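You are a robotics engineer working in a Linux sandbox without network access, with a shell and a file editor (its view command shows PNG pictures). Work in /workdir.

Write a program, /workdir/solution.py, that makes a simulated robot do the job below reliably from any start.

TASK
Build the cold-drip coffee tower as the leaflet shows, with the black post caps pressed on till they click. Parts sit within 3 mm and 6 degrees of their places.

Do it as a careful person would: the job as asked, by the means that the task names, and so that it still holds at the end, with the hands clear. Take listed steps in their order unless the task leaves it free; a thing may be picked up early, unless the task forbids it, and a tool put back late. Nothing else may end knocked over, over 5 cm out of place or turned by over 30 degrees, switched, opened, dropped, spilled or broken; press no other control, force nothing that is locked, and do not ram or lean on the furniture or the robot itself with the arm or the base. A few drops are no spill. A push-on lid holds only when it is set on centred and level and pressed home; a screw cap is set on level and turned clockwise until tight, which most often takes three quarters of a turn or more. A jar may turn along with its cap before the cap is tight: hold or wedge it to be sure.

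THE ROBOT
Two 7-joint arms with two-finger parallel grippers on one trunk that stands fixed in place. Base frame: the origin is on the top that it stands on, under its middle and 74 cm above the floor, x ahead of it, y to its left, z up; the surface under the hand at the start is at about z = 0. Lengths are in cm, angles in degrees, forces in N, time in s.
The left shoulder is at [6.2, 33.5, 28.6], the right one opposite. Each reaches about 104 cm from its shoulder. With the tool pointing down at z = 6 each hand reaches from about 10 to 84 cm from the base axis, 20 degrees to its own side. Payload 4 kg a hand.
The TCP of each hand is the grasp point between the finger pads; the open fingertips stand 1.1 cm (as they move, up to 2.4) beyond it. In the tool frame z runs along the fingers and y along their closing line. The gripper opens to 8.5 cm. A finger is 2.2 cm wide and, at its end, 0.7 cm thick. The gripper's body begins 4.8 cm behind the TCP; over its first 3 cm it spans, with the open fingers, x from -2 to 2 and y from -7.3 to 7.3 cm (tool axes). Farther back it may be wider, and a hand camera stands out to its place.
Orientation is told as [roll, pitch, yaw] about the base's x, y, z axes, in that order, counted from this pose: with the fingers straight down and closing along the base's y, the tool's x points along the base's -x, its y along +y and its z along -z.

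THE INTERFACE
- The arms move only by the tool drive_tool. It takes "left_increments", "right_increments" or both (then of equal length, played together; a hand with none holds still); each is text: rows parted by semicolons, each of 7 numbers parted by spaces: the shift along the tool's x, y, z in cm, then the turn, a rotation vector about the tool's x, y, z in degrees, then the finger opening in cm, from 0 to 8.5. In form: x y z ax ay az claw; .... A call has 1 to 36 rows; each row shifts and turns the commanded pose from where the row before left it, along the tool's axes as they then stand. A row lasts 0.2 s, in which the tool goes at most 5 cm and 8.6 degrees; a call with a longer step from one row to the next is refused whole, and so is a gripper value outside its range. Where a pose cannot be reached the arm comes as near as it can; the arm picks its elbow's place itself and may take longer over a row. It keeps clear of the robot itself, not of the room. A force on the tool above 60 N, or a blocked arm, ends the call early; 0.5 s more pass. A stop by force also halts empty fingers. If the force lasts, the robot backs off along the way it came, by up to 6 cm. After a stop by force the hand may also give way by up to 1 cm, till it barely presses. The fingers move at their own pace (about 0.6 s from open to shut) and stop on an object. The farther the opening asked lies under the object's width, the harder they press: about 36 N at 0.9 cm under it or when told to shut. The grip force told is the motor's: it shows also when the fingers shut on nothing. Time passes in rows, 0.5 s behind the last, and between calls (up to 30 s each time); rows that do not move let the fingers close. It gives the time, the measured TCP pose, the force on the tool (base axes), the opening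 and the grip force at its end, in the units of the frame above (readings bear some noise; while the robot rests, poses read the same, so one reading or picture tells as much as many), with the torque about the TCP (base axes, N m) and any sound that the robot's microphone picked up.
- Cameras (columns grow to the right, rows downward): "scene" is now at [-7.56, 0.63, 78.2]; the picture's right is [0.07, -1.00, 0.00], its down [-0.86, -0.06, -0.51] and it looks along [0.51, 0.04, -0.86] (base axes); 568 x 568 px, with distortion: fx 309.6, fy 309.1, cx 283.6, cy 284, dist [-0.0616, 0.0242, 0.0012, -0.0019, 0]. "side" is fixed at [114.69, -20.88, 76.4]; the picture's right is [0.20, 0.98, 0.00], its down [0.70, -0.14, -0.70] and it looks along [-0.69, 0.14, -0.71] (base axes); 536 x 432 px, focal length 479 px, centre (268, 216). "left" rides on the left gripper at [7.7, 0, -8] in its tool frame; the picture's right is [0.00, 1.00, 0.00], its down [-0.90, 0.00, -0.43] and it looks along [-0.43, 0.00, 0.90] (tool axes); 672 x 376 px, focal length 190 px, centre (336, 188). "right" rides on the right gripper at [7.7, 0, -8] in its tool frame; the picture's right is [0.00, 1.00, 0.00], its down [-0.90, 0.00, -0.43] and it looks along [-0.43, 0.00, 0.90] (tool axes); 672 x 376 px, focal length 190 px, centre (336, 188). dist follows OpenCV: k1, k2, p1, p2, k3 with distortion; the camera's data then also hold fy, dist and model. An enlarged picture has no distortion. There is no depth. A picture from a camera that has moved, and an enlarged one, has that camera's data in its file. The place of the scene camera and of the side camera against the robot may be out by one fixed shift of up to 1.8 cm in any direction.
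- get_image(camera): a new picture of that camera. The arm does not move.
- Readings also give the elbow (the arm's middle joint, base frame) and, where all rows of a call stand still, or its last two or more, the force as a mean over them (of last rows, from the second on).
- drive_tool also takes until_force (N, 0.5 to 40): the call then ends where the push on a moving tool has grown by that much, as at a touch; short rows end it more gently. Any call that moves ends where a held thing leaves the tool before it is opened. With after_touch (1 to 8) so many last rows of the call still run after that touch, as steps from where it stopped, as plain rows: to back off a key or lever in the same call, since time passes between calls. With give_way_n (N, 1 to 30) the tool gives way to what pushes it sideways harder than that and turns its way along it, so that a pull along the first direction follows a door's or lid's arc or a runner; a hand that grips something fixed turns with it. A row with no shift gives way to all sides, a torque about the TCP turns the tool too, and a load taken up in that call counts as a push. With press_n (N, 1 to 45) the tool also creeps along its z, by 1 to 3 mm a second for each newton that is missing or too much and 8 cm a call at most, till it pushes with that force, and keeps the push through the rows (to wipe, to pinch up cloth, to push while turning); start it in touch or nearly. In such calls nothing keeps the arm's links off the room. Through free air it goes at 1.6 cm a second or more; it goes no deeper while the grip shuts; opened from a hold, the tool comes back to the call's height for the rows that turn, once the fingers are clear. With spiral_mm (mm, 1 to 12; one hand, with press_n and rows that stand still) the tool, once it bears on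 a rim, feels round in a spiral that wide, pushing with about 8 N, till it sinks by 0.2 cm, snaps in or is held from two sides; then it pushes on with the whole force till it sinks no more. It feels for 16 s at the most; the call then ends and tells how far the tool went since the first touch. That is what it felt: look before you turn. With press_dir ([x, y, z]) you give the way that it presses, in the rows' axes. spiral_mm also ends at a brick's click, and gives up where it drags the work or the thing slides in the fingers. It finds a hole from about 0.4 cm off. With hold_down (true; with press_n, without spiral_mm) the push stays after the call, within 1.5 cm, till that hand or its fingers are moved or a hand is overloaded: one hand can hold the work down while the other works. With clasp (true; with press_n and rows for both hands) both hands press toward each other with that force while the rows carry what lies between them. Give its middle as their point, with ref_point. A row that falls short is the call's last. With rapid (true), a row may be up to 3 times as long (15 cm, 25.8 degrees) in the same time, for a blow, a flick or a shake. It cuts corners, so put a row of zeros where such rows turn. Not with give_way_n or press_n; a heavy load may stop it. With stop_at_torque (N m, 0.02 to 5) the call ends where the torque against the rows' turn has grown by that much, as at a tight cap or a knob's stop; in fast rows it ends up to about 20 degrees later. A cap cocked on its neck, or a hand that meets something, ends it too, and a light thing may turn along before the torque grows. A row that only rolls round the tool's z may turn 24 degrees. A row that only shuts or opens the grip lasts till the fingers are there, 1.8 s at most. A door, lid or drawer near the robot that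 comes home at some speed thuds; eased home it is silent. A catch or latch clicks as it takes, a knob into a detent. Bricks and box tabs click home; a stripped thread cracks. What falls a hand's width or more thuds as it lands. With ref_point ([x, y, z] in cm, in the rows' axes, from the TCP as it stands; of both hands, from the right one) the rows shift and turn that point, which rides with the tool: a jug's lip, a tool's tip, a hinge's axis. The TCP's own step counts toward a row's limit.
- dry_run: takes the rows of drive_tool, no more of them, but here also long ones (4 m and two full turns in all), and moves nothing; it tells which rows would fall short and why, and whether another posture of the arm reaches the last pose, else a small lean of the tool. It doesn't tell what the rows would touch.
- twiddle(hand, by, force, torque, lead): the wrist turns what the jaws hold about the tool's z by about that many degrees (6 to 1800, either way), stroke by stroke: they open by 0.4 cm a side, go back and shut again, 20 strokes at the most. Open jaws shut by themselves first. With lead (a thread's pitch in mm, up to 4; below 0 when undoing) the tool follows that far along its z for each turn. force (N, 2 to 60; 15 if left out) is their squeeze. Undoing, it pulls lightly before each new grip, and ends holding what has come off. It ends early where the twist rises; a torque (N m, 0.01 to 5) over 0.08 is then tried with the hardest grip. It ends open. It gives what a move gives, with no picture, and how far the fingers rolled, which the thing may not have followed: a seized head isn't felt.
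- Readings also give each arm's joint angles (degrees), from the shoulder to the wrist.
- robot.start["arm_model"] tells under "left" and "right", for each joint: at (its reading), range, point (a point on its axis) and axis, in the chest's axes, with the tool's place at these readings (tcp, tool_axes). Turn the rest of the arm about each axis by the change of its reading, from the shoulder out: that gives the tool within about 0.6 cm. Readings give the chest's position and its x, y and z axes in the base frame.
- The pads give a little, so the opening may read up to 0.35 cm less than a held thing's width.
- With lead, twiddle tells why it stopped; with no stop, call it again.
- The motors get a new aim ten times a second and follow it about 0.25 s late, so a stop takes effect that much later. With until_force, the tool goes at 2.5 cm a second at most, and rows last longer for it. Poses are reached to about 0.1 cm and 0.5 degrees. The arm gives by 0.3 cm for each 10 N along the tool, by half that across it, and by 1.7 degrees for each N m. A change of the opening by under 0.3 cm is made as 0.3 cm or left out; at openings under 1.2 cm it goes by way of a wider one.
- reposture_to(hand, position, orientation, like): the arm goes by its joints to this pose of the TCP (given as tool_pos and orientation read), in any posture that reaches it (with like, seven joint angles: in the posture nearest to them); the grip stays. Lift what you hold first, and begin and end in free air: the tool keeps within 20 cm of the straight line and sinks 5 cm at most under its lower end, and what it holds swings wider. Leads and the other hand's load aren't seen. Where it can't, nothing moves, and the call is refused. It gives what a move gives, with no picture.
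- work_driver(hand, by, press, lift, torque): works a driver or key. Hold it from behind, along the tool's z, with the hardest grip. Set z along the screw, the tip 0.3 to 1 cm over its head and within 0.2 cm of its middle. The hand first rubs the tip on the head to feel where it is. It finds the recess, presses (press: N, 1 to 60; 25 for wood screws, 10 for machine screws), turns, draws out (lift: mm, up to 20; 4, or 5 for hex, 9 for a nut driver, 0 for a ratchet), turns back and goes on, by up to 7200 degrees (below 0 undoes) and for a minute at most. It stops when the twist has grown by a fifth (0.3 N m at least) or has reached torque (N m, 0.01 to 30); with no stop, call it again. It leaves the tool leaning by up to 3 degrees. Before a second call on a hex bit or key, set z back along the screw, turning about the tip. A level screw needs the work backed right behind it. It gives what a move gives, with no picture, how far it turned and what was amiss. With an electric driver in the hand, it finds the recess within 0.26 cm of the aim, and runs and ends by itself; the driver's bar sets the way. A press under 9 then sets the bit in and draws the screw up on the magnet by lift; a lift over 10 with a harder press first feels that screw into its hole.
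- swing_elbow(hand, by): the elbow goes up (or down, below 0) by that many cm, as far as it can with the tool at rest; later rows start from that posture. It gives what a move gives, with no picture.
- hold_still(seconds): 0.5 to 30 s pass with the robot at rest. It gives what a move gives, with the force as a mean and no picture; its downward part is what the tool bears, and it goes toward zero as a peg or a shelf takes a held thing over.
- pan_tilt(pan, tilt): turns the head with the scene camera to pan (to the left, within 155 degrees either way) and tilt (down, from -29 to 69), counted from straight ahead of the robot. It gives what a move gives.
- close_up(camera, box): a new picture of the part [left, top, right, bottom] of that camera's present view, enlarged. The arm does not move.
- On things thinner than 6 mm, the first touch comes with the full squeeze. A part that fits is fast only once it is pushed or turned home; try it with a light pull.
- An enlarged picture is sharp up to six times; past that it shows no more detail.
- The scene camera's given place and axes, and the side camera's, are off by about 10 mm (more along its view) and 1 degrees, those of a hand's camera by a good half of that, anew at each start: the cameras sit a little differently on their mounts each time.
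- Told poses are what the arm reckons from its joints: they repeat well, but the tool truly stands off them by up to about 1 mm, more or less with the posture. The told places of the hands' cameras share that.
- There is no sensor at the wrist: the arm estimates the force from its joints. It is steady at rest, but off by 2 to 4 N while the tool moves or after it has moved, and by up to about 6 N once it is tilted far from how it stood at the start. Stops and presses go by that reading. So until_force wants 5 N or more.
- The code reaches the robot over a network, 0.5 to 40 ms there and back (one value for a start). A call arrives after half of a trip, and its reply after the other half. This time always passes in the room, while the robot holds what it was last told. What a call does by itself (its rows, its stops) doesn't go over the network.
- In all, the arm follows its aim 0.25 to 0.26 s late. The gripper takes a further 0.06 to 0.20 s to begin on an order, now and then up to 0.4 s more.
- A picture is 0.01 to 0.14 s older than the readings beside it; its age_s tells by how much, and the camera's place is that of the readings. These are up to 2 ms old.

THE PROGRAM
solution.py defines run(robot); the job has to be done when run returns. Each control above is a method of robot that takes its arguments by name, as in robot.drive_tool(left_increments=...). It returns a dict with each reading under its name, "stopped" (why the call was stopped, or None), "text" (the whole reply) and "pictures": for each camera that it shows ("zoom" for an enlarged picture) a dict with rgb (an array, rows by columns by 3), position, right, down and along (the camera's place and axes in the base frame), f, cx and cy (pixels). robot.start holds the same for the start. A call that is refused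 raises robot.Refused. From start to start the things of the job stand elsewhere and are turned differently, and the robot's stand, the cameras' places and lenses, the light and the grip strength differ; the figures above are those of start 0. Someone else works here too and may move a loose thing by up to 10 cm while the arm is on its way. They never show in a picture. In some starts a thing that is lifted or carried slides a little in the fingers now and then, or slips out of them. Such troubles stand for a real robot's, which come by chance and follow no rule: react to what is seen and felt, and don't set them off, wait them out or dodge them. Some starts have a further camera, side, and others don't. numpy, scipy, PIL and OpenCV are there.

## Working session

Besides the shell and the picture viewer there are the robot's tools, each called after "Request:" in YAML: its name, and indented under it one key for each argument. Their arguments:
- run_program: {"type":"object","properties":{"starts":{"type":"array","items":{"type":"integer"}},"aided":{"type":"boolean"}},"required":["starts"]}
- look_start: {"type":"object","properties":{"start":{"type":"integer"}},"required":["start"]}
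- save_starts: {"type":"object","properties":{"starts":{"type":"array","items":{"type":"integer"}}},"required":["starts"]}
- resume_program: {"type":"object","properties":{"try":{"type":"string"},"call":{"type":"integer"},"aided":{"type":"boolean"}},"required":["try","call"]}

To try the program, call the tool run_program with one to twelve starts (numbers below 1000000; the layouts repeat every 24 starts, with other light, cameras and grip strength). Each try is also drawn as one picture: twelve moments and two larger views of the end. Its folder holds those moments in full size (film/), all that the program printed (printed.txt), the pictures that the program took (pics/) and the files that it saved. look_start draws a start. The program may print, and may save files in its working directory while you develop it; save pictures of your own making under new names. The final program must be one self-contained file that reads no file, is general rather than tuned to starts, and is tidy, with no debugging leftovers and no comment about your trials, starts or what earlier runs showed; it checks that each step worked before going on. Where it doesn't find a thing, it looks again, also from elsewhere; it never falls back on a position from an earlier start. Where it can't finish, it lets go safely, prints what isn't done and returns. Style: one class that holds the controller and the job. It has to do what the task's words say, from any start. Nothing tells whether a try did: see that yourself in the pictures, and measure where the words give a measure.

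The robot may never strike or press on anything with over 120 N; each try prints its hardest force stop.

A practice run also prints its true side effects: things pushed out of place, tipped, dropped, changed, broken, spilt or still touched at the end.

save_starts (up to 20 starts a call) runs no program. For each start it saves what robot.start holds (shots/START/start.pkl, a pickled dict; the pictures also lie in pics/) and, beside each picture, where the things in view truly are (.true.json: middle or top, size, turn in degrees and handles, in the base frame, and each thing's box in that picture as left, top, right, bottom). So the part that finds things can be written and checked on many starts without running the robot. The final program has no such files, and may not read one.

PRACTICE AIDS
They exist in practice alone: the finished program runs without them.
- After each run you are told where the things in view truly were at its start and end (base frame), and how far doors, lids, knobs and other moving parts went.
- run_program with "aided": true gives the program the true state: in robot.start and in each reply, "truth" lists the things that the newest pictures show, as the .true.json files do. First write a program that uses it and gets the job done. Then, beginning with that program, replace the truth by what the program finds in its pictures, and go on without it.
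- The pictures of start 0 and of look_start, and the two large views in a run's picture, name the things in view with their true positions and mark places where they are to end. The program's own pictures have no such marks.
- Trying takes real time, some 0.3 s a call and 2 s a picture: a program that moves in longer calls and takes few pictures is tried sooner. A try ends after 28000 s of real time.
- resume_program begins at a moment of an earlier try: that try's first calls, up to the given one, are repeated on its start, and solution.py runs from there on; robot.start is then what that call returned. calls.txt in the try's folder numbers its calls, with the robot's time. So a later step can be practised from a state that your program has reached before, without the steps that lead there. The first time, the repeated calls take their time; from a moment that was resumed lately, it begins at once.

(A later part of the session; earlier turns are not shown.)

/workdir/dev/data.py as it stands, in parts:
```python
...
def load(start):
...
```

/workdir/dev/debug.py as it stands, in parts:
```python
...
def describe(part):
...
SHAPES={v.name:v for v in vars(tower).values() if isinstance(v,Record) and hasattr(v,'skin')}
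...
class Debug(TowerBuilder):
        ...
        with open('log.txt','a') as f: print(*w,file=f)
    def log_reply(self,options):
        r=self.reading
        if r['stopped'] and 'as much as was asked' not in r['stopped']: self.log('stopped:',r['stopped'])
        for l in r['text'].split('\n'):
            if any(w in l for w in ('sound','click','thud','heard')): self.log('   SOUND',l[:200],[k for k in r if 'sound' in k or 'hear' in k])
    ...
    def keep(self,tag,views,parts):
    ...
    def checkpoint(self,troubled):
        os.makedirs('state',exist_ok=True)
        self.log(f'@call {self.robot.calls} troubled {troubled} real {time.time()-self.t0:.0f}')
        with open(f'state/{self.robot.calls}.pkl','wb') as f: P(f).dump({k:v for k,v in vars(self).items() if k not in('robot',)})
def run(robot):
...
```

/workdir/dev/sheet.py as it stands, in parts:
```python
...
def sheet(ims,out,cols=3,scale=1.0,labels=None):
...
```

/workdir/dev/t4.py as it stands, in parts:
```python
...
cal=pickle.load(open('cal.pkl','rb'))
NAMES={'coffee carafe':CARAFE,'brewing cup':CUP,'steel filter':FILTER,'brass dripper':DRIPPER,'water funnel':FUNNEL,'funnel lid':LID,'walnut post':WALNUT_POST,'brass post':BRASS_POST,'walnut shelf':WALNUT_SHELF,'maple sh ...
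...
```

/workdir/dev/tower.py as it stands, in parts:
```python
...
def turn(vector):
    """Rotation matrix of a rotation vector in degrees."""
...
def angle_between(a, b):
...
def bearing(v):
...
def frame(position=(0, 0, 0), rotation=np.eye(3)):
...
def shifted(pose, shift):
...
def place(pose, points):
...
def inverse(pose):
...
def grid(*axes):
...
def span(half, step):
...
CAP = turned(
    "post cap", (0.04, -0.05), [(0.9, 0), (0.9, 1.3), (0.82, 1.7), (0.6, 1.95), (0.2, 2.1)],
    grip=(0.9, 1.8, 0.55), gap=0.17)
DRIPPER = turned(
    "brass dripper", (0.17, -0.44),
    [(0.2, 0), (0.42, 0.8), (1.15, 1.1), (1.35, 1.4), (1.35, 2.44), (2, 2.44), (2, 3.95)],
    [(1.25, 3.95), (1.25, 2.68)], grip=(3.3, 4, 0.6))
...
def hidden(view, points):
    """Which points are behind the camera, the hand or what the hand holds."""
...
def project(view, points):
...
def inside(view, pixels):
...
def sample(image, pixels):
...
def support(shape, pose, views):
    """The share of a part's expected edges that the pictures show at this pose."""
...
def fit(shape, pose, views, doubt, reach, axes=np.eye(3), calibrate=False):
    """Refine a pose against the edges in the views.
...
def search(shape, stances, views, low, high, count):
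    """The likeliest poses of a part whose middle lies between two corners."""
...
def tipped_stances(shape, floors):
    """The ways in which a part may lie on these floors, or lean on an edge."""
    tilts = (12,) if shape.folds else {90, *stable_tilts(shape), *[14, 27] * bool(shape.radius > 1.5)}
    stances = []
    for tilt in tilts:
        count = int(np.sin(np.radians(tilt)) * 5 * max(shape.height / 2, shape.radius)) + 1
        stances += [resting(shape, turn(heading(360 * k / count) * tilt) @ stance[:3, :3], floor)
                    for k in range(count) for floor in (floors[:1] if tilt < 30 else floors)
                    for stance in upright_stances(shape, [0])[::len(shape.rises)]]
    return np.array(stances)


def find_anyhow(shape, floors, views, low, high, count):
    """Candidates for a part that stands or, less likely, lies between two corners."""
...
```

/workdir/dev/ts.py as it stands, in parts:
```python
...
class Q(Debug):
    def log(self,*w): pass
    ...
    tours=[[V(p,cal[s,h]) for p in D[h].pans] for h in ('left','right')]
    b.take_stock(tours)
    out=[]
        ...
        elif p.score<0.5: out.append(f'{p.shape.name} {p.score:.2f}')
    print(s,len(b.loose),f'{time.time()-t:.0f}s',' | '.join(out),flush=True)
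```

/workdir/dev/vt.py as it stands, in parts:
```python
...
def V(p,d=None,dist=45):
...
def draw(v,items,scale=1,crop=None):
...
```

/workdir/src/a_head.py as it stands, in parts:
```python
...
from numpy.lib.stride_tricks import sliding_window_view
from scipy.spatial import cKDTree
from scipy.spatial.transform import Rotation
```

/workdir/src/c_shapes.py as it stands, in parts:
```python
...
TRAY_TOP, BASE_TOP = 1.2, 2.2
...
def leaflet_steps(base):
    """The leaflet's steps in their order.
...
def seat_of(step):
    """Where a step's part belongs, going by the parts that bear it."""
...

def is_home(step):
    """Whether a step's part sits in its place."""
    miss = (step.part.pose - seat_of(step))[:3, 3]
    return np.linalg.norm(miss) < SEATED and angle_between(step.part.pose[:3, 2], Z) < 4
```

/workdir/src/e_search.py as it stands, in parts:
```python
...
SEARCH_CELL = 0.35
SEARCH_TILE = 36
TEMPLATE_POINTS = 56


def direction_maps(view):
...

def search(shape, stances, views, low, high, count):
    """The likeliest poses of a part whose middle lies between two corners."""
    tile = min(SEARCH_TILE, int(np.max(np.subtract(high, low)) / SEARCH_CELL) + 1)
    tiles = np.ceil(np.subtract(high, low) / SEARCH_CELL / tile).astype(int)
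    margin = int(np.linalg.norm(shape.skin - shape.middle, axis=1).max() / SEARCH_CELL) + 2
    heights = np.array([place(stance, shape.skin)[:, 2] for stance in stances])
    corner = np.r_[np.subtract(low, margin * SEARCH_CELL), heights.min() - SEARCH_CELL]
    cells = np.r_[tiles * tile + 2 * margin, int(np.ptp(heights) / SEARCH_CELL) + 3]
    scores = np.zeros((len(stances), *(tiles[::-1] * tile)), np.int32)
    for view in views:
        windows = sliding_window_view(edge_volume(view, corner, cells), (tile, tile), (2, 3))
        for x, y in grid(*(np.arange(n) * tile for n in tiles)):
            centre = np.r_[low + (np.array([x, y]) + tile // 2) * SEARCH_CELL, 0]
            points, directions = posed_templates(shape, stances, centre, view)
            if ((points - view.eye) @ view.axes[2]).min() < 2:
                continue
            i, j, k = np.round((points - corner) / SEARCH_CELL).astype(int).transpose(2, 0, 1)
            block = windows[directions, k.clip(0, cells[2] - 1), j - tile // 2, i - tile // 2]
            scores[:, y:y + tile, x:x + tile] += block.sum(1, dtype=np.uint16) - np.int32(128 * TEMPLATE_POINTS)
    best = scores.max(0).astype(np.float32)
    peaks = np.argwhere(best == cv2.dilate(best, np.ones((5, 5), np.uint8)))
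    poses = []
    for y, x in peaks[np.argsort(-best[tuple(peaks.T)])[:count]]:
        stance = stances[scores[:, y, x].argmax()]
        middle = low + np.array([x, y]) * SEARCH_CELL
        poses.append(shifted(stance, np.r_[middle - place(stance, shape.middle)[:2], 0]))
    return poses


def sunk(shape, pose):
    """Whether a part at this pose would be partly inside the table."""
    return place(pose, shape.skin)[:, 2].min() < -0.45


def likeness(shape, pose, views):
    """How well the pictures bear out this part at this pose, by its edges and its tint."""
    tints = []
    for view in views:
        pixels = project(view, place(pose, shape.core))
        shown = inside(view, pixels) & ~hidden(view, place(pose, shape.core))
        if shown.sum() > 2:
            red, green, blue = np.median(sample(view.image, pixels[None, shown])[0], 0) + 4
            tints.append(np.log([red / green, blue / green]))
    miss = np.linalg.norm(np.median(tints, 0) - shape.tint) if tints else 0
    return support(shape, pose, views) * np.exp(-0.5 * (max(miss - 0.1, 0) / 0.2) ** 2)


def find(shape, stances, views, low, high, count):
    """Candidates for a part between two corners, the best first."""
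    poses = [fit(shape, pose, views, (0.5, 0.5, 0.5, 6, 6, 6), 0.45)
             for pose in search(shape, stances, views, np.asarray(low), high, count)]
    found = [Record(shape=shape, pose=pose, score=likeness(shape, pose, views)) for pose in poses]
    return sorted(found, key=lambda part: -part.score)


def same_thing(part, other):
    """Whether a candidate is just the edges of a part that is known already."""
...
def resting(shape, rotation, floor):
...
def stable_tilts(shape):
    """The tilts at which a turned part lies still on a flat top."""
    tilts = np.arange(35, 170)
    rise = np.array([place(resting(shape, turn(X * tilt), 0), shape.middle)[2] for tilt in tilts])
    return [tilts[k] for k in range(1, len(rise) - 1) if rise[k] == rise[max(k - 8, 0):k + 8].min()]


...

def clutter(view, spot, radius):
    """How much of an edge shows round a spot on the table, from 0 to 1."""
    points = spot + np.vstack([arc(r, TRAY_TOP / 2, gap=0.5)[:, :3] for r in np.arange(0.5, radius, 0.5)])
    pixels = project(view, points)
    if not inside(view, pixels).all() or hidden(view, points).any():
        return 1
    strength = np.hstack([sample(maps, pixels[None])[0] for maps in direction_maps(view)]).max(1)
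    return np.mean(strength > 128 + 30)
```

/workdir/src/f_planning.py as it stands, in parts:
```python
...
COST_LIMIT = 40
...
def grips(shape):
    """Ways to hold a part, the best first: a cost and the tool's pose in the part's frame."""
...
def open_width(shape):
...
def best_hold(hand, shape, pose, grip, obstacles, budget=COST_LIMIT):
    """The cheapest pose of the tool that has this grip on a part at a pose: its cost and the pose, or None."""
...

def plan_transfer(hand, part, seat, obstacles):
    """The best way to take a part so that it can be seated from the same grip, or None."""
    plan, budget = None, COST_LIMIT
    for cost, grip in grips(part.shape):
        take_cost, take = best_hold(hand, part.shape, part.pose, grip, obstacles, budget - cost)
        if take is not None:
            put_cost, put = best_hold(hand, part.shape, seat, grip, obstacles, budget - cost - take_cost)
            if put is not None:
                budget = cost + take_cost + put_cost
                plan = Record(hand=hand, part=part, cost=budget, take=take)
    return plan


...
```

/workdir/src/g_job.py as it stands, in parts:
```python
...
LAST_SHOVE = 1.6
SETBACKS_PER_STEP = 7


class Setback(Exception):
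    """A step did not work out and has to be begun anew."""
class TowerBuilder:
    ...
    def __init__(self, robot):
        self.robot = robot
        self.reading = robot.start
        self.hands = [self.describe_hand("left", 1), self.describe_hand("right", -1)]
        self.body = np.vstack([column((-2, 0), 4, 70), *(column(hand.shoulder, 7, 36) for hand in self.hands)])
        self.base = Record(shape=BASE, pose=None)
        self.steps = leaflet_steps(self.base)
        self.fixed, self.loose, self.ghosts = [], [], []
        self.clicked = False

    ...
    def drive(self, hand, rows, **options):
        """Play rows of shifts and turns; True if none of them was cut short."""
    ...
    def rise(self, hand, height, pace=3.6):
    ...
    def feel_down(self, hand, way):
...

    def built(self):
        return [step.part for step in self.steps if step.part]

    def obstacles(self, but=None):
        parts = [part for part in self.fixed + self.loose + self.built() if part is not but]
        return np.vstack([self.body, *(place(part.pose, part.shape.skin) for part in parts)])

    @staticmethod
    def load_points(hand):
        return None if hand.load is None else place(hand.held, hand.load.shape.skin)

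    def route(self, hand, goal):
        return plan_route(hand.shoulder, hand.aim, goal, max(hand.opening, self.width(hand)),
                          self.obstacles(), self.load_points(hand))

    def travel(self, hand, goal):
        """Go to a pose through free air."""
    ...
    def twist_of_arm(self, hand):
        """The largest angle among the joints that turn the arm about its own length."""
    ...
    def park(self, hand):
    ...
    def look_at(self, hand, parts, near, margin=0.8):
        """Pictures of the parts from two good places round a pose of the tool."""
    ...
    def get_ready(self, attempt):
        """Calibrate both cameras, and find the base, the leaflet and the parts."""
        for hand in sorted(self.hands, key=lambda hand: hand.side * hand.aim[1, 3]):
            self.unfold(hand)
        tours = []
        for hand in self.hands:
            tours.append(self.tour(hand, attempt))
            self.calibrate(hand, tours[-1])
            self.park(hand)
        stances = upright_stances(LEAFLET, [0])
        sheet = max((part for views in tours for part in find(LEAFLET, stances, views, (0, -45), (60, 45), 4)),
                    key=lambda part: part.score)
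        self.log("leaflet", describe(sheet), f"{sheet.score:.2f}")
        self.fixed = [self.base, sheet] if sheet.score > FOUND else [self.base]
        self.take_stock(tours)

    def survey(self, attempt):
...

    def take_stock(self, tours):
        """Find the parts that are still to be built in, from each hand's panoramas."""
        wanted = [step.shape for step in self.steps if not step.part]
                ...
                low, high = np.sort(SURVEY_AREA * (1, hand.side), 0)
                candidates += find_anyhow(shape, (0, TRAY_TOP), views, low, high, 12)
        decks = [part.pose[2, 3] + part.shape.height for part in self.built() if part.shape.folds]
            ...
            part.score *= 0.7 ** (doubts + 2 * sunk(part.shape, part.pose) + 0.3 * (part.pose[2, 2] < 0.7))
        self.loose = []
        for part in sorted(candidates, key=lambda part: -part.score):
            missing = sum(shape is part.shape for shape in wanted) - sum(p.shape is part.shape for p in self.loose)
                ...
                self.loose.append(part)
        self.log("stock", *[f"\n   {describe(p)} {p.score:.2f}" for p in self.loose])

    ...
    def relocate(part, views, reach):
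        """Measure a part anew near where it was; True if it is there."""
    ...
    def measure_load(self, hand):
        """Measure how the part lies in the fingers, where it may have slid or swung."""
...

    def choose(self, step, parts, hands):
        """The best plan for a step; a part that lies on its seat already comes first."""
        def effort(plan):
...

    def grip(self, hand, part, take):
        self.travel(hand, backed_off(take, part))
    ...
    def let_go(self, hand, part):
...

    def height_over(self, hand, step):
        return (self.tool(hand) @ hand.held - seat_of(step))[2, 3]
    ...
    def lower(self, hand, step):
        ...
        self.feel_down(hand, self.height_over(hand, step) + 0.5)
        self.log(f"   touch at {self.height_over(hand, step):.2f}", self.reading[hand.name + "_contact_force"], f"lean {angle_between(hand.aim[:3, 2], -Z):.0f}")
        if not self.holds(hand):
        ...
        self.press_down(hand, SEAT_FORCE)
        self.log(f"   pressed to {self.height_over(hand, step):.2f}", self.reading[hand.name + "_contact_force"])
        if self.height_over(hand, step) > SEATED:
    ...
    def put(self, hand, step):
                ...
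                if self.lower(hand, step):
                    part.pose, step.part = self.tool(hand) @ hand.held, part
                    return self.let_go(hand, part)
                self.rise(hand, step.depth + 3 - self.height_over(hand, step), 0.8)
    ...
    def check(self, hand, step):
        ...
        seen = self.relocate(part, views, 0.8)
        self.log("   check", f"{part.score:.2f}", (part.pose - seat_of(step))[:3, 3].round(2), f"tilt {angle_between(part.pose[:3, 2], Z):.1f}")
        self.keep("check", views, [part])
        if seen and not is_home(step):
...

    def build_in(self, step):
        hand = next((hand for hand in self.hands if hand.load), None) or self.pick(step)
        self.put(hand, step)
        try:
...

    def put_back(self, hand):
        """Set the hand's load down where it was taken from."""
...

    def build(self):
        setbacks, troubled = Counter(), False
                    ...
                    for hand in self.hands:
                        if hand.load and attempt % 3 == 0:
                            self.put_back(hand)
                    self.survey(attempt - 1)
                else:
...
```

View /workdir/pics/m1.png

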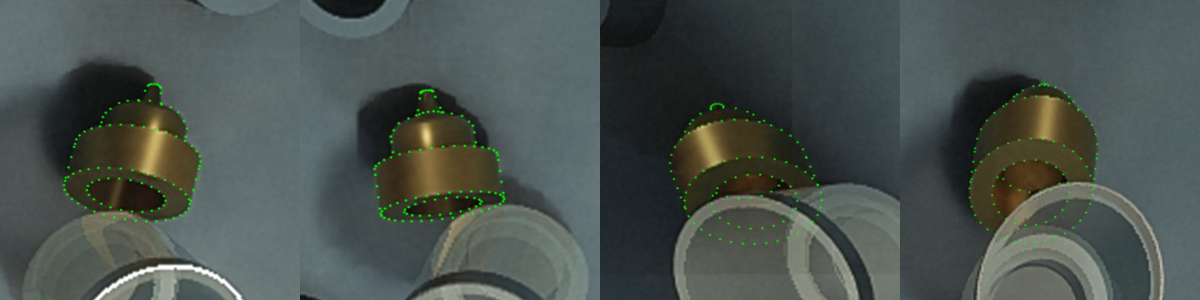

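```bash
cd /workdir; python3 - <<'EOF'
def sub(f,a,b,n=1):
    s=open(f).read(); assert s.count(a)>=1,(f,a); open(f,'w').write(s.replace(a,b,n))
def between(f,a,b,new):
    s=open(f).read(); i=s.index(a); j=s.index(b,i) if b else len(s); open(f,'w').write(s[:i]+new+s[j:])
g='src/g_job.py'; f='src/f_planning.py'; e='src/e_search.py'; c='src/c_shapes.py'
between(e,'    poses = []\n    for y, x in peaks','def sunk','''    ranked = []
    for y, x in peaks[np.argsort(-best[tuple(peaks.T)])[:12 * count]]:
        stance = stances[scores[:, y, x].argmax()]
        middle = low + np.array([x, y]) * SEARCH_CELL
        pose = shifted(stance, np.r_[middle - place(stance, shape.middle)[:2], 0])
        ranked.append((best[y, x] * (0.3 + tint_match(shape, pose, views)), pose))
    return [pose for _, pose in sorted(ranked, key=lambda entry: -entry[0])[:count]]


''')
between(e,'def likeness','def find(','''def tint_match(shape, pose, views):
    """How well the colour at this pose suits the part, from 0 to 1."""
    tints, core = [], place(pose, shape.core)
    for view in views:
        pixels = project(view, core)
        shown = inside(view, pixels) & ~hidden(view, core)
        if shown.sum() > 2:
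            red, green, blue = np.median(sample(view.image, pixels[None, shown])[0], 0) + 4
            tints.append(np.log([red / green, blue / green]))
    miss = np.linalg.norm(np.median(tints, 0) - shape.tint) if tints else 0
    return np.exp(-0.5 * (max(miss - 0.1, 0) / 0.2) ** 2)


def likeness(shape, pose, views):
    """How well the pictures bear out this part at this pose, by its edges and its tint."""
    return support(shape, pose, views) * (0.3 + 0.7 * tint_match(shape, pose, views))


''')
sub(g,'views, low, high, 12)','views, low, high, count)')
sub(g,'def take_stock(self, tours):','def take_stock(self, tours, count):')
sub(g,'''else [self.base]
        self.take_stock(tours)''','''else [self.base]
        self.take_stock(tours, 14)''')
sub(g,'''            self.take_stock(tours)
''','''            self.take_stock(tours, 14 + 10 * attempt)
''')
sub('dev/ts.py','b.take_stock(tours)','b.take_stock(tours,14)')
sub('dev/ts.py',"    print(s,len","""    fake=[]
    for sh in SHAPES.values():
        if sh.grip:
            c=[p for p in b.cands if p.shape is sh and not any(same_thing(p,q) for q in b.loose)]
            m=max(c,key=lambda p:p.score,default=None)
            if m and m.score>0.3: fake.append(f'{sh.name} {m.score:.2f}')
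    out.append('FALSE: '+', '.join(fake))
    print(s,len""")
sub(g,'''        self.loose = []
        for part in sorted''','''        self.log_candidates(candidates)
        self.loose = []
        for part in sorted''')
sub('dev/debug.py','    def log_reply','    def log_candidates(self,c): self.cands=c\n    def log_reply')
sub('dev/debug.py',"not in('robot',)","not in('robot','cands','tours')")
EOF
cd dev; (python3 ts.py 0 1 2 3 4 5 > /tmp/a.txt 2>&1 &  python3 ts.py 6 7 8 9 10 11 > /tmp/b.txt 2>&1; wait); cat /tmp/a.txt /tmp/b.txt
```

```text
0 17 56s FALSE: steel filter 0.30, brass post 0.34, post cap 0.47
1 17 60s FALSE: steel filter 0.35, post cap 0.41, brass dripper 0.33, funnel lid 0.31
2 17 55s brewing cup 0.50 | steel filter 0.44 | FALSE: post cap 0.50, brass dripper 0.32
3 17 53s FALSE: brass post 0.38, post cap 0.43, brass dripper 0.33
4 17 50s FALSE: steel filter 0.33, brass post 0.31, post cap 0.48, brass dripper 0.32, water funnel 0.34
5 17 51s brewing cup 0.49 | FALSE: steel filter 0.33, brass post 0.39, post cap 0.37
6 17 55s FALSE: steel filter 0.32, brass post 0.35, post cap 0.37, brass dripper 0.35
7 17 63s FALSE: steel filter 0.34, brass post 0.33, post cap 0.40, water funnel 0.33, funnel lid 0.30
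8 17 57s brewing cup 0.44 | FALSE: brass post 0.33, post cap 0.41
9 16 53s FALSE: brass post 0.33, post cap 0.39
10 17 51s FALSE: post cap 0.41, water funnel 0.36, funnel lid 0.30
11 17 51s FALSE: brass post 0.40, post cap 0.41, brass dripper 0.36
```

```bash
cd /workdir; python3 - <<'EOF'
def sub(f,a,b,n=1):
    s=open(f).read(); assert s.count(a)>=1,(f,a); open(f,'w').write(s.replace(a,b,n))
e='src/e_search.py'
sub(e,'''        count = int(np.sin(np.radians(tilt)) * 5 * max(shape.height / 2, shape.radius)) + 1
''','''        count = int(np.sin(np.radians(tilt)) * max(5 * np.hypot(shape.height / 2, shape.radius), 16)) + 1
''')
EOF
cd dev; cat > ts2.py <<'EOF'
from debug import *
from data import load,V,sheet
from t4 import NAMES,cal
D,T=load(9)
views=[V(p,cal[9,'left']) for p in D['left'].pans]
c=search(DRIPPER,tipped_stances(DRIPPER,(0,1.2)),views,np.array((2,-12)),(86,66),30)
for k,p in enumerate(c):
    if np.linalg.norm(place(p,DRIPPER.middle)[:2]-(53.3,28.4))<3 or k<3:
        q=fit(DRIPPER,p,views,(0.5,0.5,0.5,6,6,6),0.45)
        print(k,describe(Record(shape=DRIPPER,pose=p)),round(bearing(p[:3,2])),'->',describe(Record(shape=DRIPPER,pose=q)),round(bearing(q[:3,2])),likeness(DRIPPER,q,views).round(2),tint_match(DRIPPER,p,views).round(2))
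import tower
D,T=load(2); ims=[]
for h,lo,hi in (('left',(2,-12),(86,66)),('right',(2,-66),(86,12))):
    views=[V(p,cal[2,h]) for p in D[h].pans]
    c=sorted(find_anyhow(CAP,(0,1.2),views,lo,hi,14),key=lambda p:-p.score)
    for p in c[:6]:
        print(describe(p),round(p.score,2)); v=max(views,key=lambda v:support(CAP,p.pose,[v])); ims.append(draw(v,[(CAP,p.pose)],3,crop=(place(p.pose,CAP.middle),3)))
sheet(ims,'/workdir/pics/m1.png',6,0.5)
EOF
python3 ts2.py
```

```text
0 brass dripper [53.1  28.6   2.62] tilt 56.0 167 -> brass dripper [53.24 28.49  2.58] tilt 56.8 173 0.5 1.0
1 brass dripper [42.6  -8.15  1.44] tilt 56.0 64 -> brass dripper [42.64 -7.95  1.59] tilt 49.1 70 0.21 0.82
2 brass dripper [43.3  -6.75  1.85] tilt 27.0 90 -> brass dripper [43.18 -6.8   1.47] tilt 26.3 101 0.17 0.8
7 brass dripper [53.8  30.    1.43] tilt 56.0 -141 -> brass dripper [53.75 29.94  0.89] tilt 48.6 -137 0.2 0.95
post cap [28.35 -0.97  2.2 ] tilt 91.2 0.42
post cap [45.98 43.44  3.26] tilt 16.2 0.39
post cap [45.99 43.75  1.99] tilt 150.1 0.37
post cap [25.86 12.83  0.48] tilt 8.0 0.31
post cap [11.16 15.48  1.99] tilt 11.6 0.31
post cap [ 20.28 -11.36   2.48] tilt 85.7 0.31
post cap [ 44.96 -18.83   2.25] tilt 0.7 0.73
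post cap [ 44.95 -13.83   2.24] tilt 1.0 0.71
post cap [ 39.46 -16.34   2.22] tilt 1.4 0.64
post cap [ 45.25 -18.76   1.63] tilt 159.7 0.52
post cap [ 45.24 -13.76   1.63] tilt 159.4 0.49
post cap [ 39.71 -16.29   1.65] tilt 161.5 0.49
```

View /workdir/pics/m1.png

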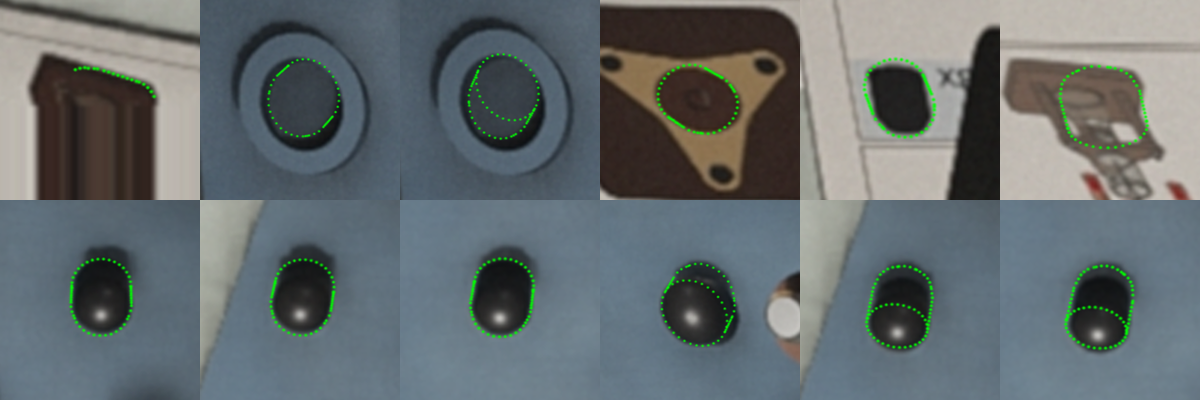

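```bash
cd /workdir; python3 - <<'EOF'
def sub(f,a,b,n=1):
    s=open(f).read(); assert s.count(a)>=1,(f,a); open(f,'w').write(s.replace(a,b,n))
def between(f,a,b,new):
    s=open(f).read(); i=s.index(a); j=s.index(b,i) if b else len(s); open(f,'w').write(s[:i]+new+s[j:])
g='src/g_job.py'; f='src/f_planning.py'; e='src/e_search.py'; c='src/c_shapes.py'
sub(e,'tilts = np.arange(35, 170)','tilts = np.arange(35, 152)')
sub(e,'score=likeness(shape, pose, views))','score=likeness(shape, pose, views), handy=False)')
sub(c,'def is_home','''def finished_tower(base):
    """Every part in its ideal place, in the leaflet's order."""
    steps = leaflet_steps(base)
    for step in steps:
        step.part = Record(shape=step.shape, pose=seat_of(step))
    return [step.part for step in steps]


def is_home''')
sub(e,'def clutter(view, spot, radius):','def clutter(view, spot):')
sub(e,'np.arange(0.5, radius, 0.5)','np.arange(0.5, SPOT_RADIUS, 0.5)')
sub(e,'TEMPLATE_POINTS = 56\n','TEMPLATE_POINTS = 56\nSPOT_RADIUS = 6\n')
s=open(e).read().rstrip('\n')+'''


def bare_spots(views, landmarks):
    """Spots on the table, between things that stand on it, where the pictures show nothing."""
    spots = grid(np.arange(15, 70, 3.0), span(55, 3), [0])
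    spots = spots[Delaunay(np.array(landmarks)[:, :2]).find_simplex(spots[:, :2]) >= 0]
    return [spot for spot in spots if any(clutter(view, spot) < 0.01 for view in views)]


def rests_at(part, spot):
    """Poses in which a part could be left at a spot, as it stands or lies now."""
    shape, tilt = part.shape, angle_between(part.pose[:3, 2], Z)
    tilt = 0 if tilt < 40 else min(stable_tilts(shape), key=lambda stable: abs(stable - tilt))
    stances = [resting(shape, turn(Z * yaw) @ turn(X * tilt), TRAY_TOP) for yaw in range(0, 360, 45 if tilt else 360)]
    return [shifted(stance, (spot - place(stance, shape.middle)) * (1, 1, 0)) for stance in stances]


'''
open(e,'w').write(s)
sub('src/a_head.py','import cKDTree','import Delaunay, cKDTree')
sub(g,'''        self.log("stock"''','''        landmarks = [part.pose[:3, 3] for part in self.fixed + self.loose] + [hand.shoulder for hand in self.hands]
        self.spots = bare_spots(everywhere, landmarks)
        self.log("spots", len(self.spots), [tuple(int(v) for v in s[:2]) for s in self.spots[::6]])
        self.log("stock"''')
sub(g,'self.fixed, self.loose, self.ghosts = [], [], []','self.fixed, self.loose, self.ghosts, self.spots = [], [], [], []')
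between(g,'    def obstacles(self','    @staticmethod\n    def load_points','''    def obstacles(self, but=None, parts=None):
        parts = self.fixed + (self.loose + self.built() if parts is None else parts)
        return np.vstack([self.body, *(place(part.pose, part.shape.skin) for part in parts if part is not but)])

''')
between(g,'    def choose(self','    def grip(self','''    def choose(self, parts, hands, target):
        """The best plan to bring one of the parts to a pose, or None; one that is there already comes first."""
        def effort(plan):
            way = np.linalg.norm((plan.part.pose - target)[:2, 3])
            return plan.cost + min(way, 12) + np.linalg.norm(plan.part.pose[:3, 3] - plan.hand.shoulder) / 40

        plans = [plan_transfer(hand, part, target, self.obstacles(but=part)) for part in parts for hand in hands]
        return min(filter(None, plans), key=effort, default=None)

    def is_handy(self, shape, pose):
        """Whether a part at this pose can be built in with ease when its turn comes."""
        turn_index = max(k for k, step in enumerate(self.steps) if step.shape is shape)
        tower = finished_tower(self.base)
        later = [part for part in self.loose if any(part.shape is other.shape for other in tower[turn_index + 1:])]
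        obstacles = self.obstacles(parts=tower[:turn_index] + later)
        return any(plan_transfer(hand, Record(shape=shape, pose=pose), tower[turn_index].pose, obstacles, AWKWARD)
                   for hand in self.hands)

    def make_handy(self, part):
        """Move a part that the tower would shut in to a bare spot, if that can be done now."""
        others = cKDTree(self.obstacles(but=part, parts=finished_tower(self.base) + self.loose))
        room = {tuple(spot): others.query(spot + 4 * Z)[0] for spot in self.spots}
        for spot in sorted(room, key=lambda spot: -min(room[spot], 14) + abs(spot[0] - 45) / 10)[:24:4]:
            for pose in rests_at(part, np.array(spot)):
                if room[spot] > SPOT_RADIUS + 1 and self.is_handy(part.shape, pose):
                    plan = self.choose([part], self.hands, pose)
                    if plan:
                        self.log("shift to", spot)
                        self.pick(plan, pose, 5)
                        part.pose, part.handy = pose, True
                        return self.set_down(plan.hand)

    def pick(self, plan, target, lift):
        """Measure the plan's part from close by, grip it and lift it."""
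        hand, part = plan.hand, plan.part
        self.log(f"{part.shape.name}, {hand.name} hand, t {self.reading['t']}", self.reading[hand.name + "_joint angles"])
        for other in self.hands:
            if other is not hand or self.twist_of_arm(hand) > 110:
                self.park(other)
        hand.opening = open_width(part.shape)
        try:
            views = self.look_at(hand, [part], plan.take @ frame(-8 * Z), 1.5)
            seen = self.relocate(part, views, 1.5)
            self.keep("near", views, [part])
            if not seen:
                raise Setback(f"the {part.shape.name} has gone from its place")
            plan = self.choose([part], [hand], target) or plan
            self.log("  ", describe(part), f"{part.score:.2f} cost {plan.cost:.1f} lean {angle_between(plan.take[:3, 2], -Z):.0f}")
            self.grip(hand, part, plan.take)
        except Setback:
            hand.failures.append(plan.take)
            self.ghosts.append(Record(shape=part.shape, pose=part.pose))
            raise
        self.loose = [other for other in self.loose if other is not part]
        hand.load, hand.held = part, inverse(plan.take) @ part.pose
        self.rise(hand, 2.5, 0.8)
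        self.rise(hand, lift - 2.5)
        self.measure_load(hand)

''')
sub(g,'''            plan = self.choose([part], [hand], target) or plan
''','''            closer = self.choose([part], [hand], target)
            if closer is None:
                raise Setback(f"the fingers find no room at the {part.shape.name}")
            plan = closer
''')
sub(g,'''        hand = next((hand for hand in self.hands if hand.load), None) or self.pick(step)
''','''        hand = next((hand for hand in self.hands if hand.load), None) or self.fetch(step)
''')
sub(g,'    def build_in(self','''    def fetch(self, step):
        """Take up a part for the step; gives the hand that holds it."""
        for part in list(self.loose):
            part.handy = part.handy or self.is_handy(part.shape, part.pose)
            if not part.handy:
                self.make_handy(part)
        plan = self.choose([part for part in self.loose if part.shape is step.shape], self.hands, seat_of(step))
        if plan is None:
            raise Setback(f"no {step.shape.name} is in sight and reach")
        self.pick(plan, seat_of(step), max(step.depth + 1.5, 5))
        return plan.hand

    def build_in(self''')
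between(g,'    def put_back','    def build(self','')
sub(g,'    def height_over(','''    def set_down(self, hand):
        """Leave the hand's load at its place on the table."""
        part = hand.load
        tool = best_hold(hand, part.shape, part.pose, inverse(hand.held), self.obstacles())[1]
        if tool is None:
            tool = part.pose @ inverse(hand.held)
        self.travel(hand, shifted(tool, 3 * Z))
        self.feel_down(hand, 3.5 + TRAY_TOP)
        part.pose = self.tool(hand) @ hand.held
        self.log("   set down", describe(part), self.reading[hand.name + "_contact_force"])
        self.loose.append(part)
        self.let_go(hand, part)

    def height_over(''')
sub(g,'''                        if hand.load and attempt % 3 == 0:
                            self.put_back(hand)
''','''                        if hand.load and (attempt % 3 == 0 or hand.load.shape is not step.shape):
                            self.set_down(hand)
                            self.park(hand)
''')
sub(g,'''                    self.put_back(hand)
''','''                    self.set_down(hand)
                    self.park(hand)
''')
sub(g,'SETBACKS_PER_STEP = 7\n','AWKWARD = 18\nSETBACKS_PER_STEP = 7\n')
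sub(f,'def plan_transfer(hand, part, seat, obstacles):','def plan_transfer(hand, part, seat, obstacles, budget=COST_LIMIT):')
sub(f,'plan, budget = None, COST_LIMIT','plan = None')
sub(f,'''    for cost, grip in grips(part.shape):
''','''    for cost, grip in grips(part.shape):
        if cost >= budget:
            break
''')
sub(g,'''f"   touch at {self.height_over(hand, step):.2f}",''','''"   touch at", (self.tool(hand) @ hand.held - seat_of(step))[:3, 3].round(2),''')
sub(g,'''f"   pressed to {self.height_over(hand, step):.2f}",''','''"   pressed to", (self.tool(hand) @ hand.held - seat_of(step))[:3, 3].round(2),''')
sub(g,'''                    part.pose, step.part = self.tool(hand) @ hand.held, part
''','''                    self.drive(hand, np.zeros((1, 6)))
                    self.log("   relaxed", (self.tool(hand) @ hand.held - seat_of(step))[:3, 3].round(2), self.reading[hand.name + "_contact_force"])
                    part.pose, step.part = self.tool(hand) @ hand.held, part
''')
sub(g,'''f"tilt {angle_between(part.pose[:3, 2], Z):.1f}")
        self.keep("check"''','''f"tilt {angle_between(part.pose[:3, 2], Z):.1f}", "nominal", (part.pose - finished_tower(self.base)[len(self.built()) - 1].pose)[:3, 3].round(2))
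        self.keep("check"''')
EOF
cd dev; python3 -c "import debug"
```

```text
(no output)
```

Request:
run_program:
  starts: [2,9,17,21]
  aided: true

```text
start 2: the program ran to its end; ended at 1082 s after 820 calls; force stops 0; side effects: none; picture: runs/016_start2/film.png
truly, at the start (base frame, cm): coffee tower base middle [46.4, 3.7, 1.3], turned 66.0 degrees; walnut post middle [44.5, -36.0, 7.8], turned 90.0 degrees; brass post middle [38.0, -33.3, 6.6], turned 90.0 degrees; walnut post middle [44.5, -30.5, 7.8], turned 90.0 degrees; brass post middle [38.0, -27.8, 6.6], turned 90.0 degrees; walnut post middle [44.5, -25.0, 7.8], turned 90.0 degrees; brass post middle [38.0, -22.3, 6.6], turned 90.0 degrees; walnut shelf middle [56.8, -30.9, 2.5], turned 90.0 degrees; maple shelf middle [54.2, -20.5, 2.5], turned 150.0 degrees; coffee carafe middle [57.6, 23.6, 5.2], turned 118.0 degrees; brewing cup middle [45.6, 34.5, 5.0], turned 89.0 degrees; steel filter middle [36.9, 14.5, 1.4], turned 178.0 degrees; brass dripper middle [46.8, 27.8, 3.2], turned -76.0 degrees; water funnel middle [51.5, 54.2, 4.4], turned -117.0 degrees; funnel lid middle [62.5, 49.2, 2.1], turned 133.0 degrees; post cap middle [45.0, -19.0, 2.3], turned 0.0 degrees
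truly, at the end (base frame, cm): coffee tower base middle [46.4, 3.7, 1.3], turned 66.0 degrees; walnut post middle [40.5, 6.4, 7.5], turned 180.0 degrees; brass post middle [51.9, 7.6, 18.7], turned 119.0 degrees; walnut post middle [51.8, 7.6, 7.5], turned 134.0 degrees; brass post middle [47.2, -2.9, 18.7], turned 60.0 degrees; walnut post middle [47.2, -2.9, 7.5], turned 74.0 degrees; brass post middle [40.5, 6.4, 18.7], turned 75.0 degrees; walnut shelf middle [46.7, 2.0, 12.2], turned -174.0 degrees; maple shelf middle [46.7, 2.1, 23.2], turned -174.0 degrees; coffee carafe middle [46.4, 3.7, 6.2], turned 88.0 degrees; brewing cup middle [46.5, 3.6, 14.9], turned 59.0 degrees; steel filter middle [46.6, 3.6, 16.7], turned 61.0 degrees; brass dripper middle [46.6, 3.7, 23.3], turned -91.0 degrees; water funnel middle [46.7, 3.6, 28.4], turned -177.0 degrees; funnel lid middle [46.7, 3.6, 33.6], turned 63.0 degrees; post cap middle [40.5, 6.4, 24.8], turned -29.0 degrees
Setback at the carafe: the steel filter is not in the fingers
Setback at the carafe: stopped in row 1 (left hand): the held thing left the tool; the commanded pose is now the measured one
Setback at the steel filter: no steel filter is in sight and reach
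The tower is built.
built 17 real 2071 s

start 9: the program ran to its end; ended at 794 s after 605 calls; force stops 0; side effects: none; picture: runs/016_start9/film.png
truly, at the start (base frame, cm): coffee tower base middle [44.8, -7.2, 1.3], turned 94.0 degrees; walnut post middle [44.9, -47.0, 7.8], turned 92.0 degrees; brass post middle [38.3, -44.6, 6.6], turned 92.0 degrees; walnut post middle [44.7, -41.6, 7.8], turned 92.0 degrees; brass post middle [38.1, -39.1, 6.6], turned 92.0 degrees; walnut post middle [44.5, -36.1, 7.8], turned 92.0 degrees; brass post middle [37.9, -33.6, 6.6], turned 92.0 degrees; walnut shelf middle [57.0, -41.6, 2.5], turned 92.0 degrees; maple shelf middle [54.0, -31.3, 2.5], turned 152.0 degrees; coffee carafe middle [41.5, 18.2, 5.2], turned 6.0 degrees; brewing cup middle [48.3, 27.8, 5.0], turned 93.0 degrees; steel filter middle [56.0, 8.5, 3.6], turned -28.0 degrees; brass dripper middle [53.4, 28.3, 2.6], turned 77.0 degrees; water funnel middle [65.9, 20.2, 5.6], turned -76.0 degrees; funnel lid middle [64.2, 36.7, 2.8], turned 72.0 degrees; post cap middle [44.8, -30.0, 2.3], turned 2.0 degrees
truly, at the end (base frame, cm): coffee tower base middle [44.8, -7.2, 1.3], turned 94.0 degrees; walnut post middle [38.3, -7.6, 7.5], turned -157.0 degrees; brass post middle [47.8, -1.2, 18.7], turned 179.0 degrees; walnut post middle [48.6, -12.6, 7.5], turned 156.0 degrees; brass post middle [38.3, -7.6, 18.7], turned -178.0 degrees; walnut post middle [47.8, -1.2, 7.5], turned 141.0 degrees; brass post middle [48.6, -12.7, 18.7], turned 122.0 degrees; walnut shelf middle [43.3, -7.3, 12.2], turned 94.0 degrees; maple shelf middle [45.9, -8.5, 23.2], turned -146.0 degrees; coffee carafe middle [44.8, -7.2, 6.2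], turned -24.0 degrees; brewing cup middle [44.9, -7.3, 14.9], turned 49.0 degrees; steel filter middle [45.0, -7.2, 16.7], turned -27.0 degrees; brass dripper middle [45.1, -7.1, 23.3], turned 97.0 degrees; water funnel middle [45.1, -7.2, 28.4], turned -111.0 degrees; funnel lid middle [45.1, -7.2, 33.6], turned 0.0 degrees; post cap middle [47.8, -1.2, 24.8], turned 32.0 degrees
The tower is built.
built 17 real 1510 s

start 17: the program ran to its end; ended at 802 s after 608 calls; force stops 0; side effects: none; picture: runs/016_start17/film.png
truly, at the start (base frame, cm): coffee tower base middle [42.2, -2.7, 1.3], turned 96.0 degrees; walnut post middle [44.5, -46.0, 7.8], turned 90.0 degrees; brass post middle [38.0, -43.3, 6.6], turned 90.0 degrees; walnut post middle [44.5, -40.5, 7.8], turned 90.0 degrees; brass post middle [38.0, -37.8, 6.6], turned 90.0 degrees; walnut post middle [44.5, -35.0, 7.8], turned 90.0 degrees; brass post middle [38.0, -32.3, 6.6], turned 90.0 degrees; walnut shelf middle [56.8, -40.9, 2.5], turned 90.0 degrees; maple shelf middle [54.2, -30.5, 2.5], turned 150.0 degrees; coffee carafe middle [43.4, 14.0, 5.2], turned -155.0 degrees; brewing cup middle [47.0, 25.5, 5.0], turned 90.0 degrees; steel filter middle [53.8, 16.0, 4.8], turned 74.0 degrees; brass dripper middle [58.5, 25.0, 3.5], turned 90.0 degrees; water funnel middle [54.5, 42.8, 4.4], turned 86.0 degrees; funnel lid middle [37.5, 36.3, 2.8], turned -4.0 degrees; post cap middle [45.0, -29.0, 2.3], turned 0.0 degrees
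truly, at the end (base frame, cm): coffee tower base middle [42.3, -2.7, 1.3], turned 96.0 degrees; walnut post middle [35.8, -3.4, 7.5], turned -164.0 degrees; brass post middle [45.0, 3.3, 18.7], turned -164.0 degrees; walnut post middle [46.2, -8.0, 7.5], turned 150.0 degrees; brass post middle [35.8, -3.4, 18.7], turned -166.0 degrees; walnut post middle [44.9, 3.3, 7.5], turned 135.0 degrees; brass post middle [46.3, -8.0, 18.7], turned 119.0 degrees; walnut shelf middle [40.7, -2.9, 12.2], turned 96.0 degrees; maple shelf middle [43.3, -4.1, 23.2], turned -144.0 degrees; coffee carafe middle [42.3, -2.6, 6.2], turned -170.0 degrees; brewing cup middle [42.4, -2.8, 14.9], turned 60.0 degrees; steel filter middle [42.5, -2.9, 16.7], turned 59.0 degrees; brass dripper middle [42.4, -2.8, 23.3], turned 45.0 degrees; water funnel middle [42.5, -2.8, 28.4], turned 41.0 degrees; funnel lid middle [42.5, -2.9, 33.6], turned -67.0 degrees; post cap middle [35.8, -3.4, 24.8], turned 44.0 degrees
The tower is built.
built 17 real 1511 s

start 21: the program ran to its end; ended at 811 s after 602 calls; force stops 0; side effects: none; picture: runs/016_start21/film.png
truly, at the start (base frame, cm): coffee tower base middle [44.2, -3.2, 1.3], turned 91.0 degrees; walnut post middle [44.5, -46.0, 7.8], turned 90.0 degrees; brass post middle [38.0, -43.3, 6.6], turned 90.0 degrees; walnut post middle [44.5, -40.5, 7.8], turned 90.0 degrees; brass post middle [38.0, -37.8, 6.6], turned 90.0 degrees; walnut post middle [44.5, -35.0, 7.8], turned 90.0 degrees; brass post middle [38.0, -32.3, 6.6], turned 90.0 degrees; walnut shelf middle [56.8, -40.9, 2.5], turned 90.0 degrees; maple shelf middle [54.2, -30.5, 2.5], turned 150.0 degrees; coffee carafe middle [57.7, 17.3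, 5.2], turned 140.0 degrees; brewing cup middle [48.7, 25.1, 5.0], turned 91.0 degrees; steel filter middle [36.8, 9.3, 4.2], turned 118.0 degrees; brass dripper middle [40.3, 19.9, 3.2], turned 152.0 degrees; water funnel middle [37.8, 29.1, 5.6], turned 30.0 degrees; funnel lid middle [69.9, 11.4, 1.6], turned -128.0 degrees; post cap middle [45.0, -29.0, 2.3], turned 0.0 degrees
truly, at the end (base frame, cm): coffee tower base middle [44.3, -3.1, 1.3], turned 91.0 degrees; walnut post middle [37.7, -3.2, 7.5], turned -159.0 degrees; brass post middle [47.6, 2.6, 18.7], turned 175.0 degrees; walnut post middle [47.7, -8.8, 7.5], turned 150.0 degrees; brass post middle [37.8, -3.2, 18.7], turned 179.0 degrees; walnut post middle [47.5, 2.6, 7.5], turned 135.0 degrees; brass post middle [47.8, -8.8, 18.7], turned 119.0 degrees; walnut shelf middle [42.7, -3.2, 12.2], turned 91.0 degrees; maple shelf middle [45.2, -4.5, 23.2], turned -149.0 degrees; coffee carafe middle [44.3, -3.1, 6.2], turned 110.0 degrees; brewing cup middle [44.3, -3.2, 14.9], turned 60.0 degrees; steel filter middle [44.4, -3.2, 16.7], turned 69.0 degrees; brass dripper middle [44.4, -3.2, 23.3], turned 152.0 degrees; water funnel middle [44.4, -3.2, 28.4], turned 0.0 degrees; funnel lid middle [44.5, -3.2, 33.6], turned -159.0 degrees; post cap middle [47.6, 2.6, 24.8], turned 90.0 degrees
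The tower is built.
built 17 real 1506 s
```

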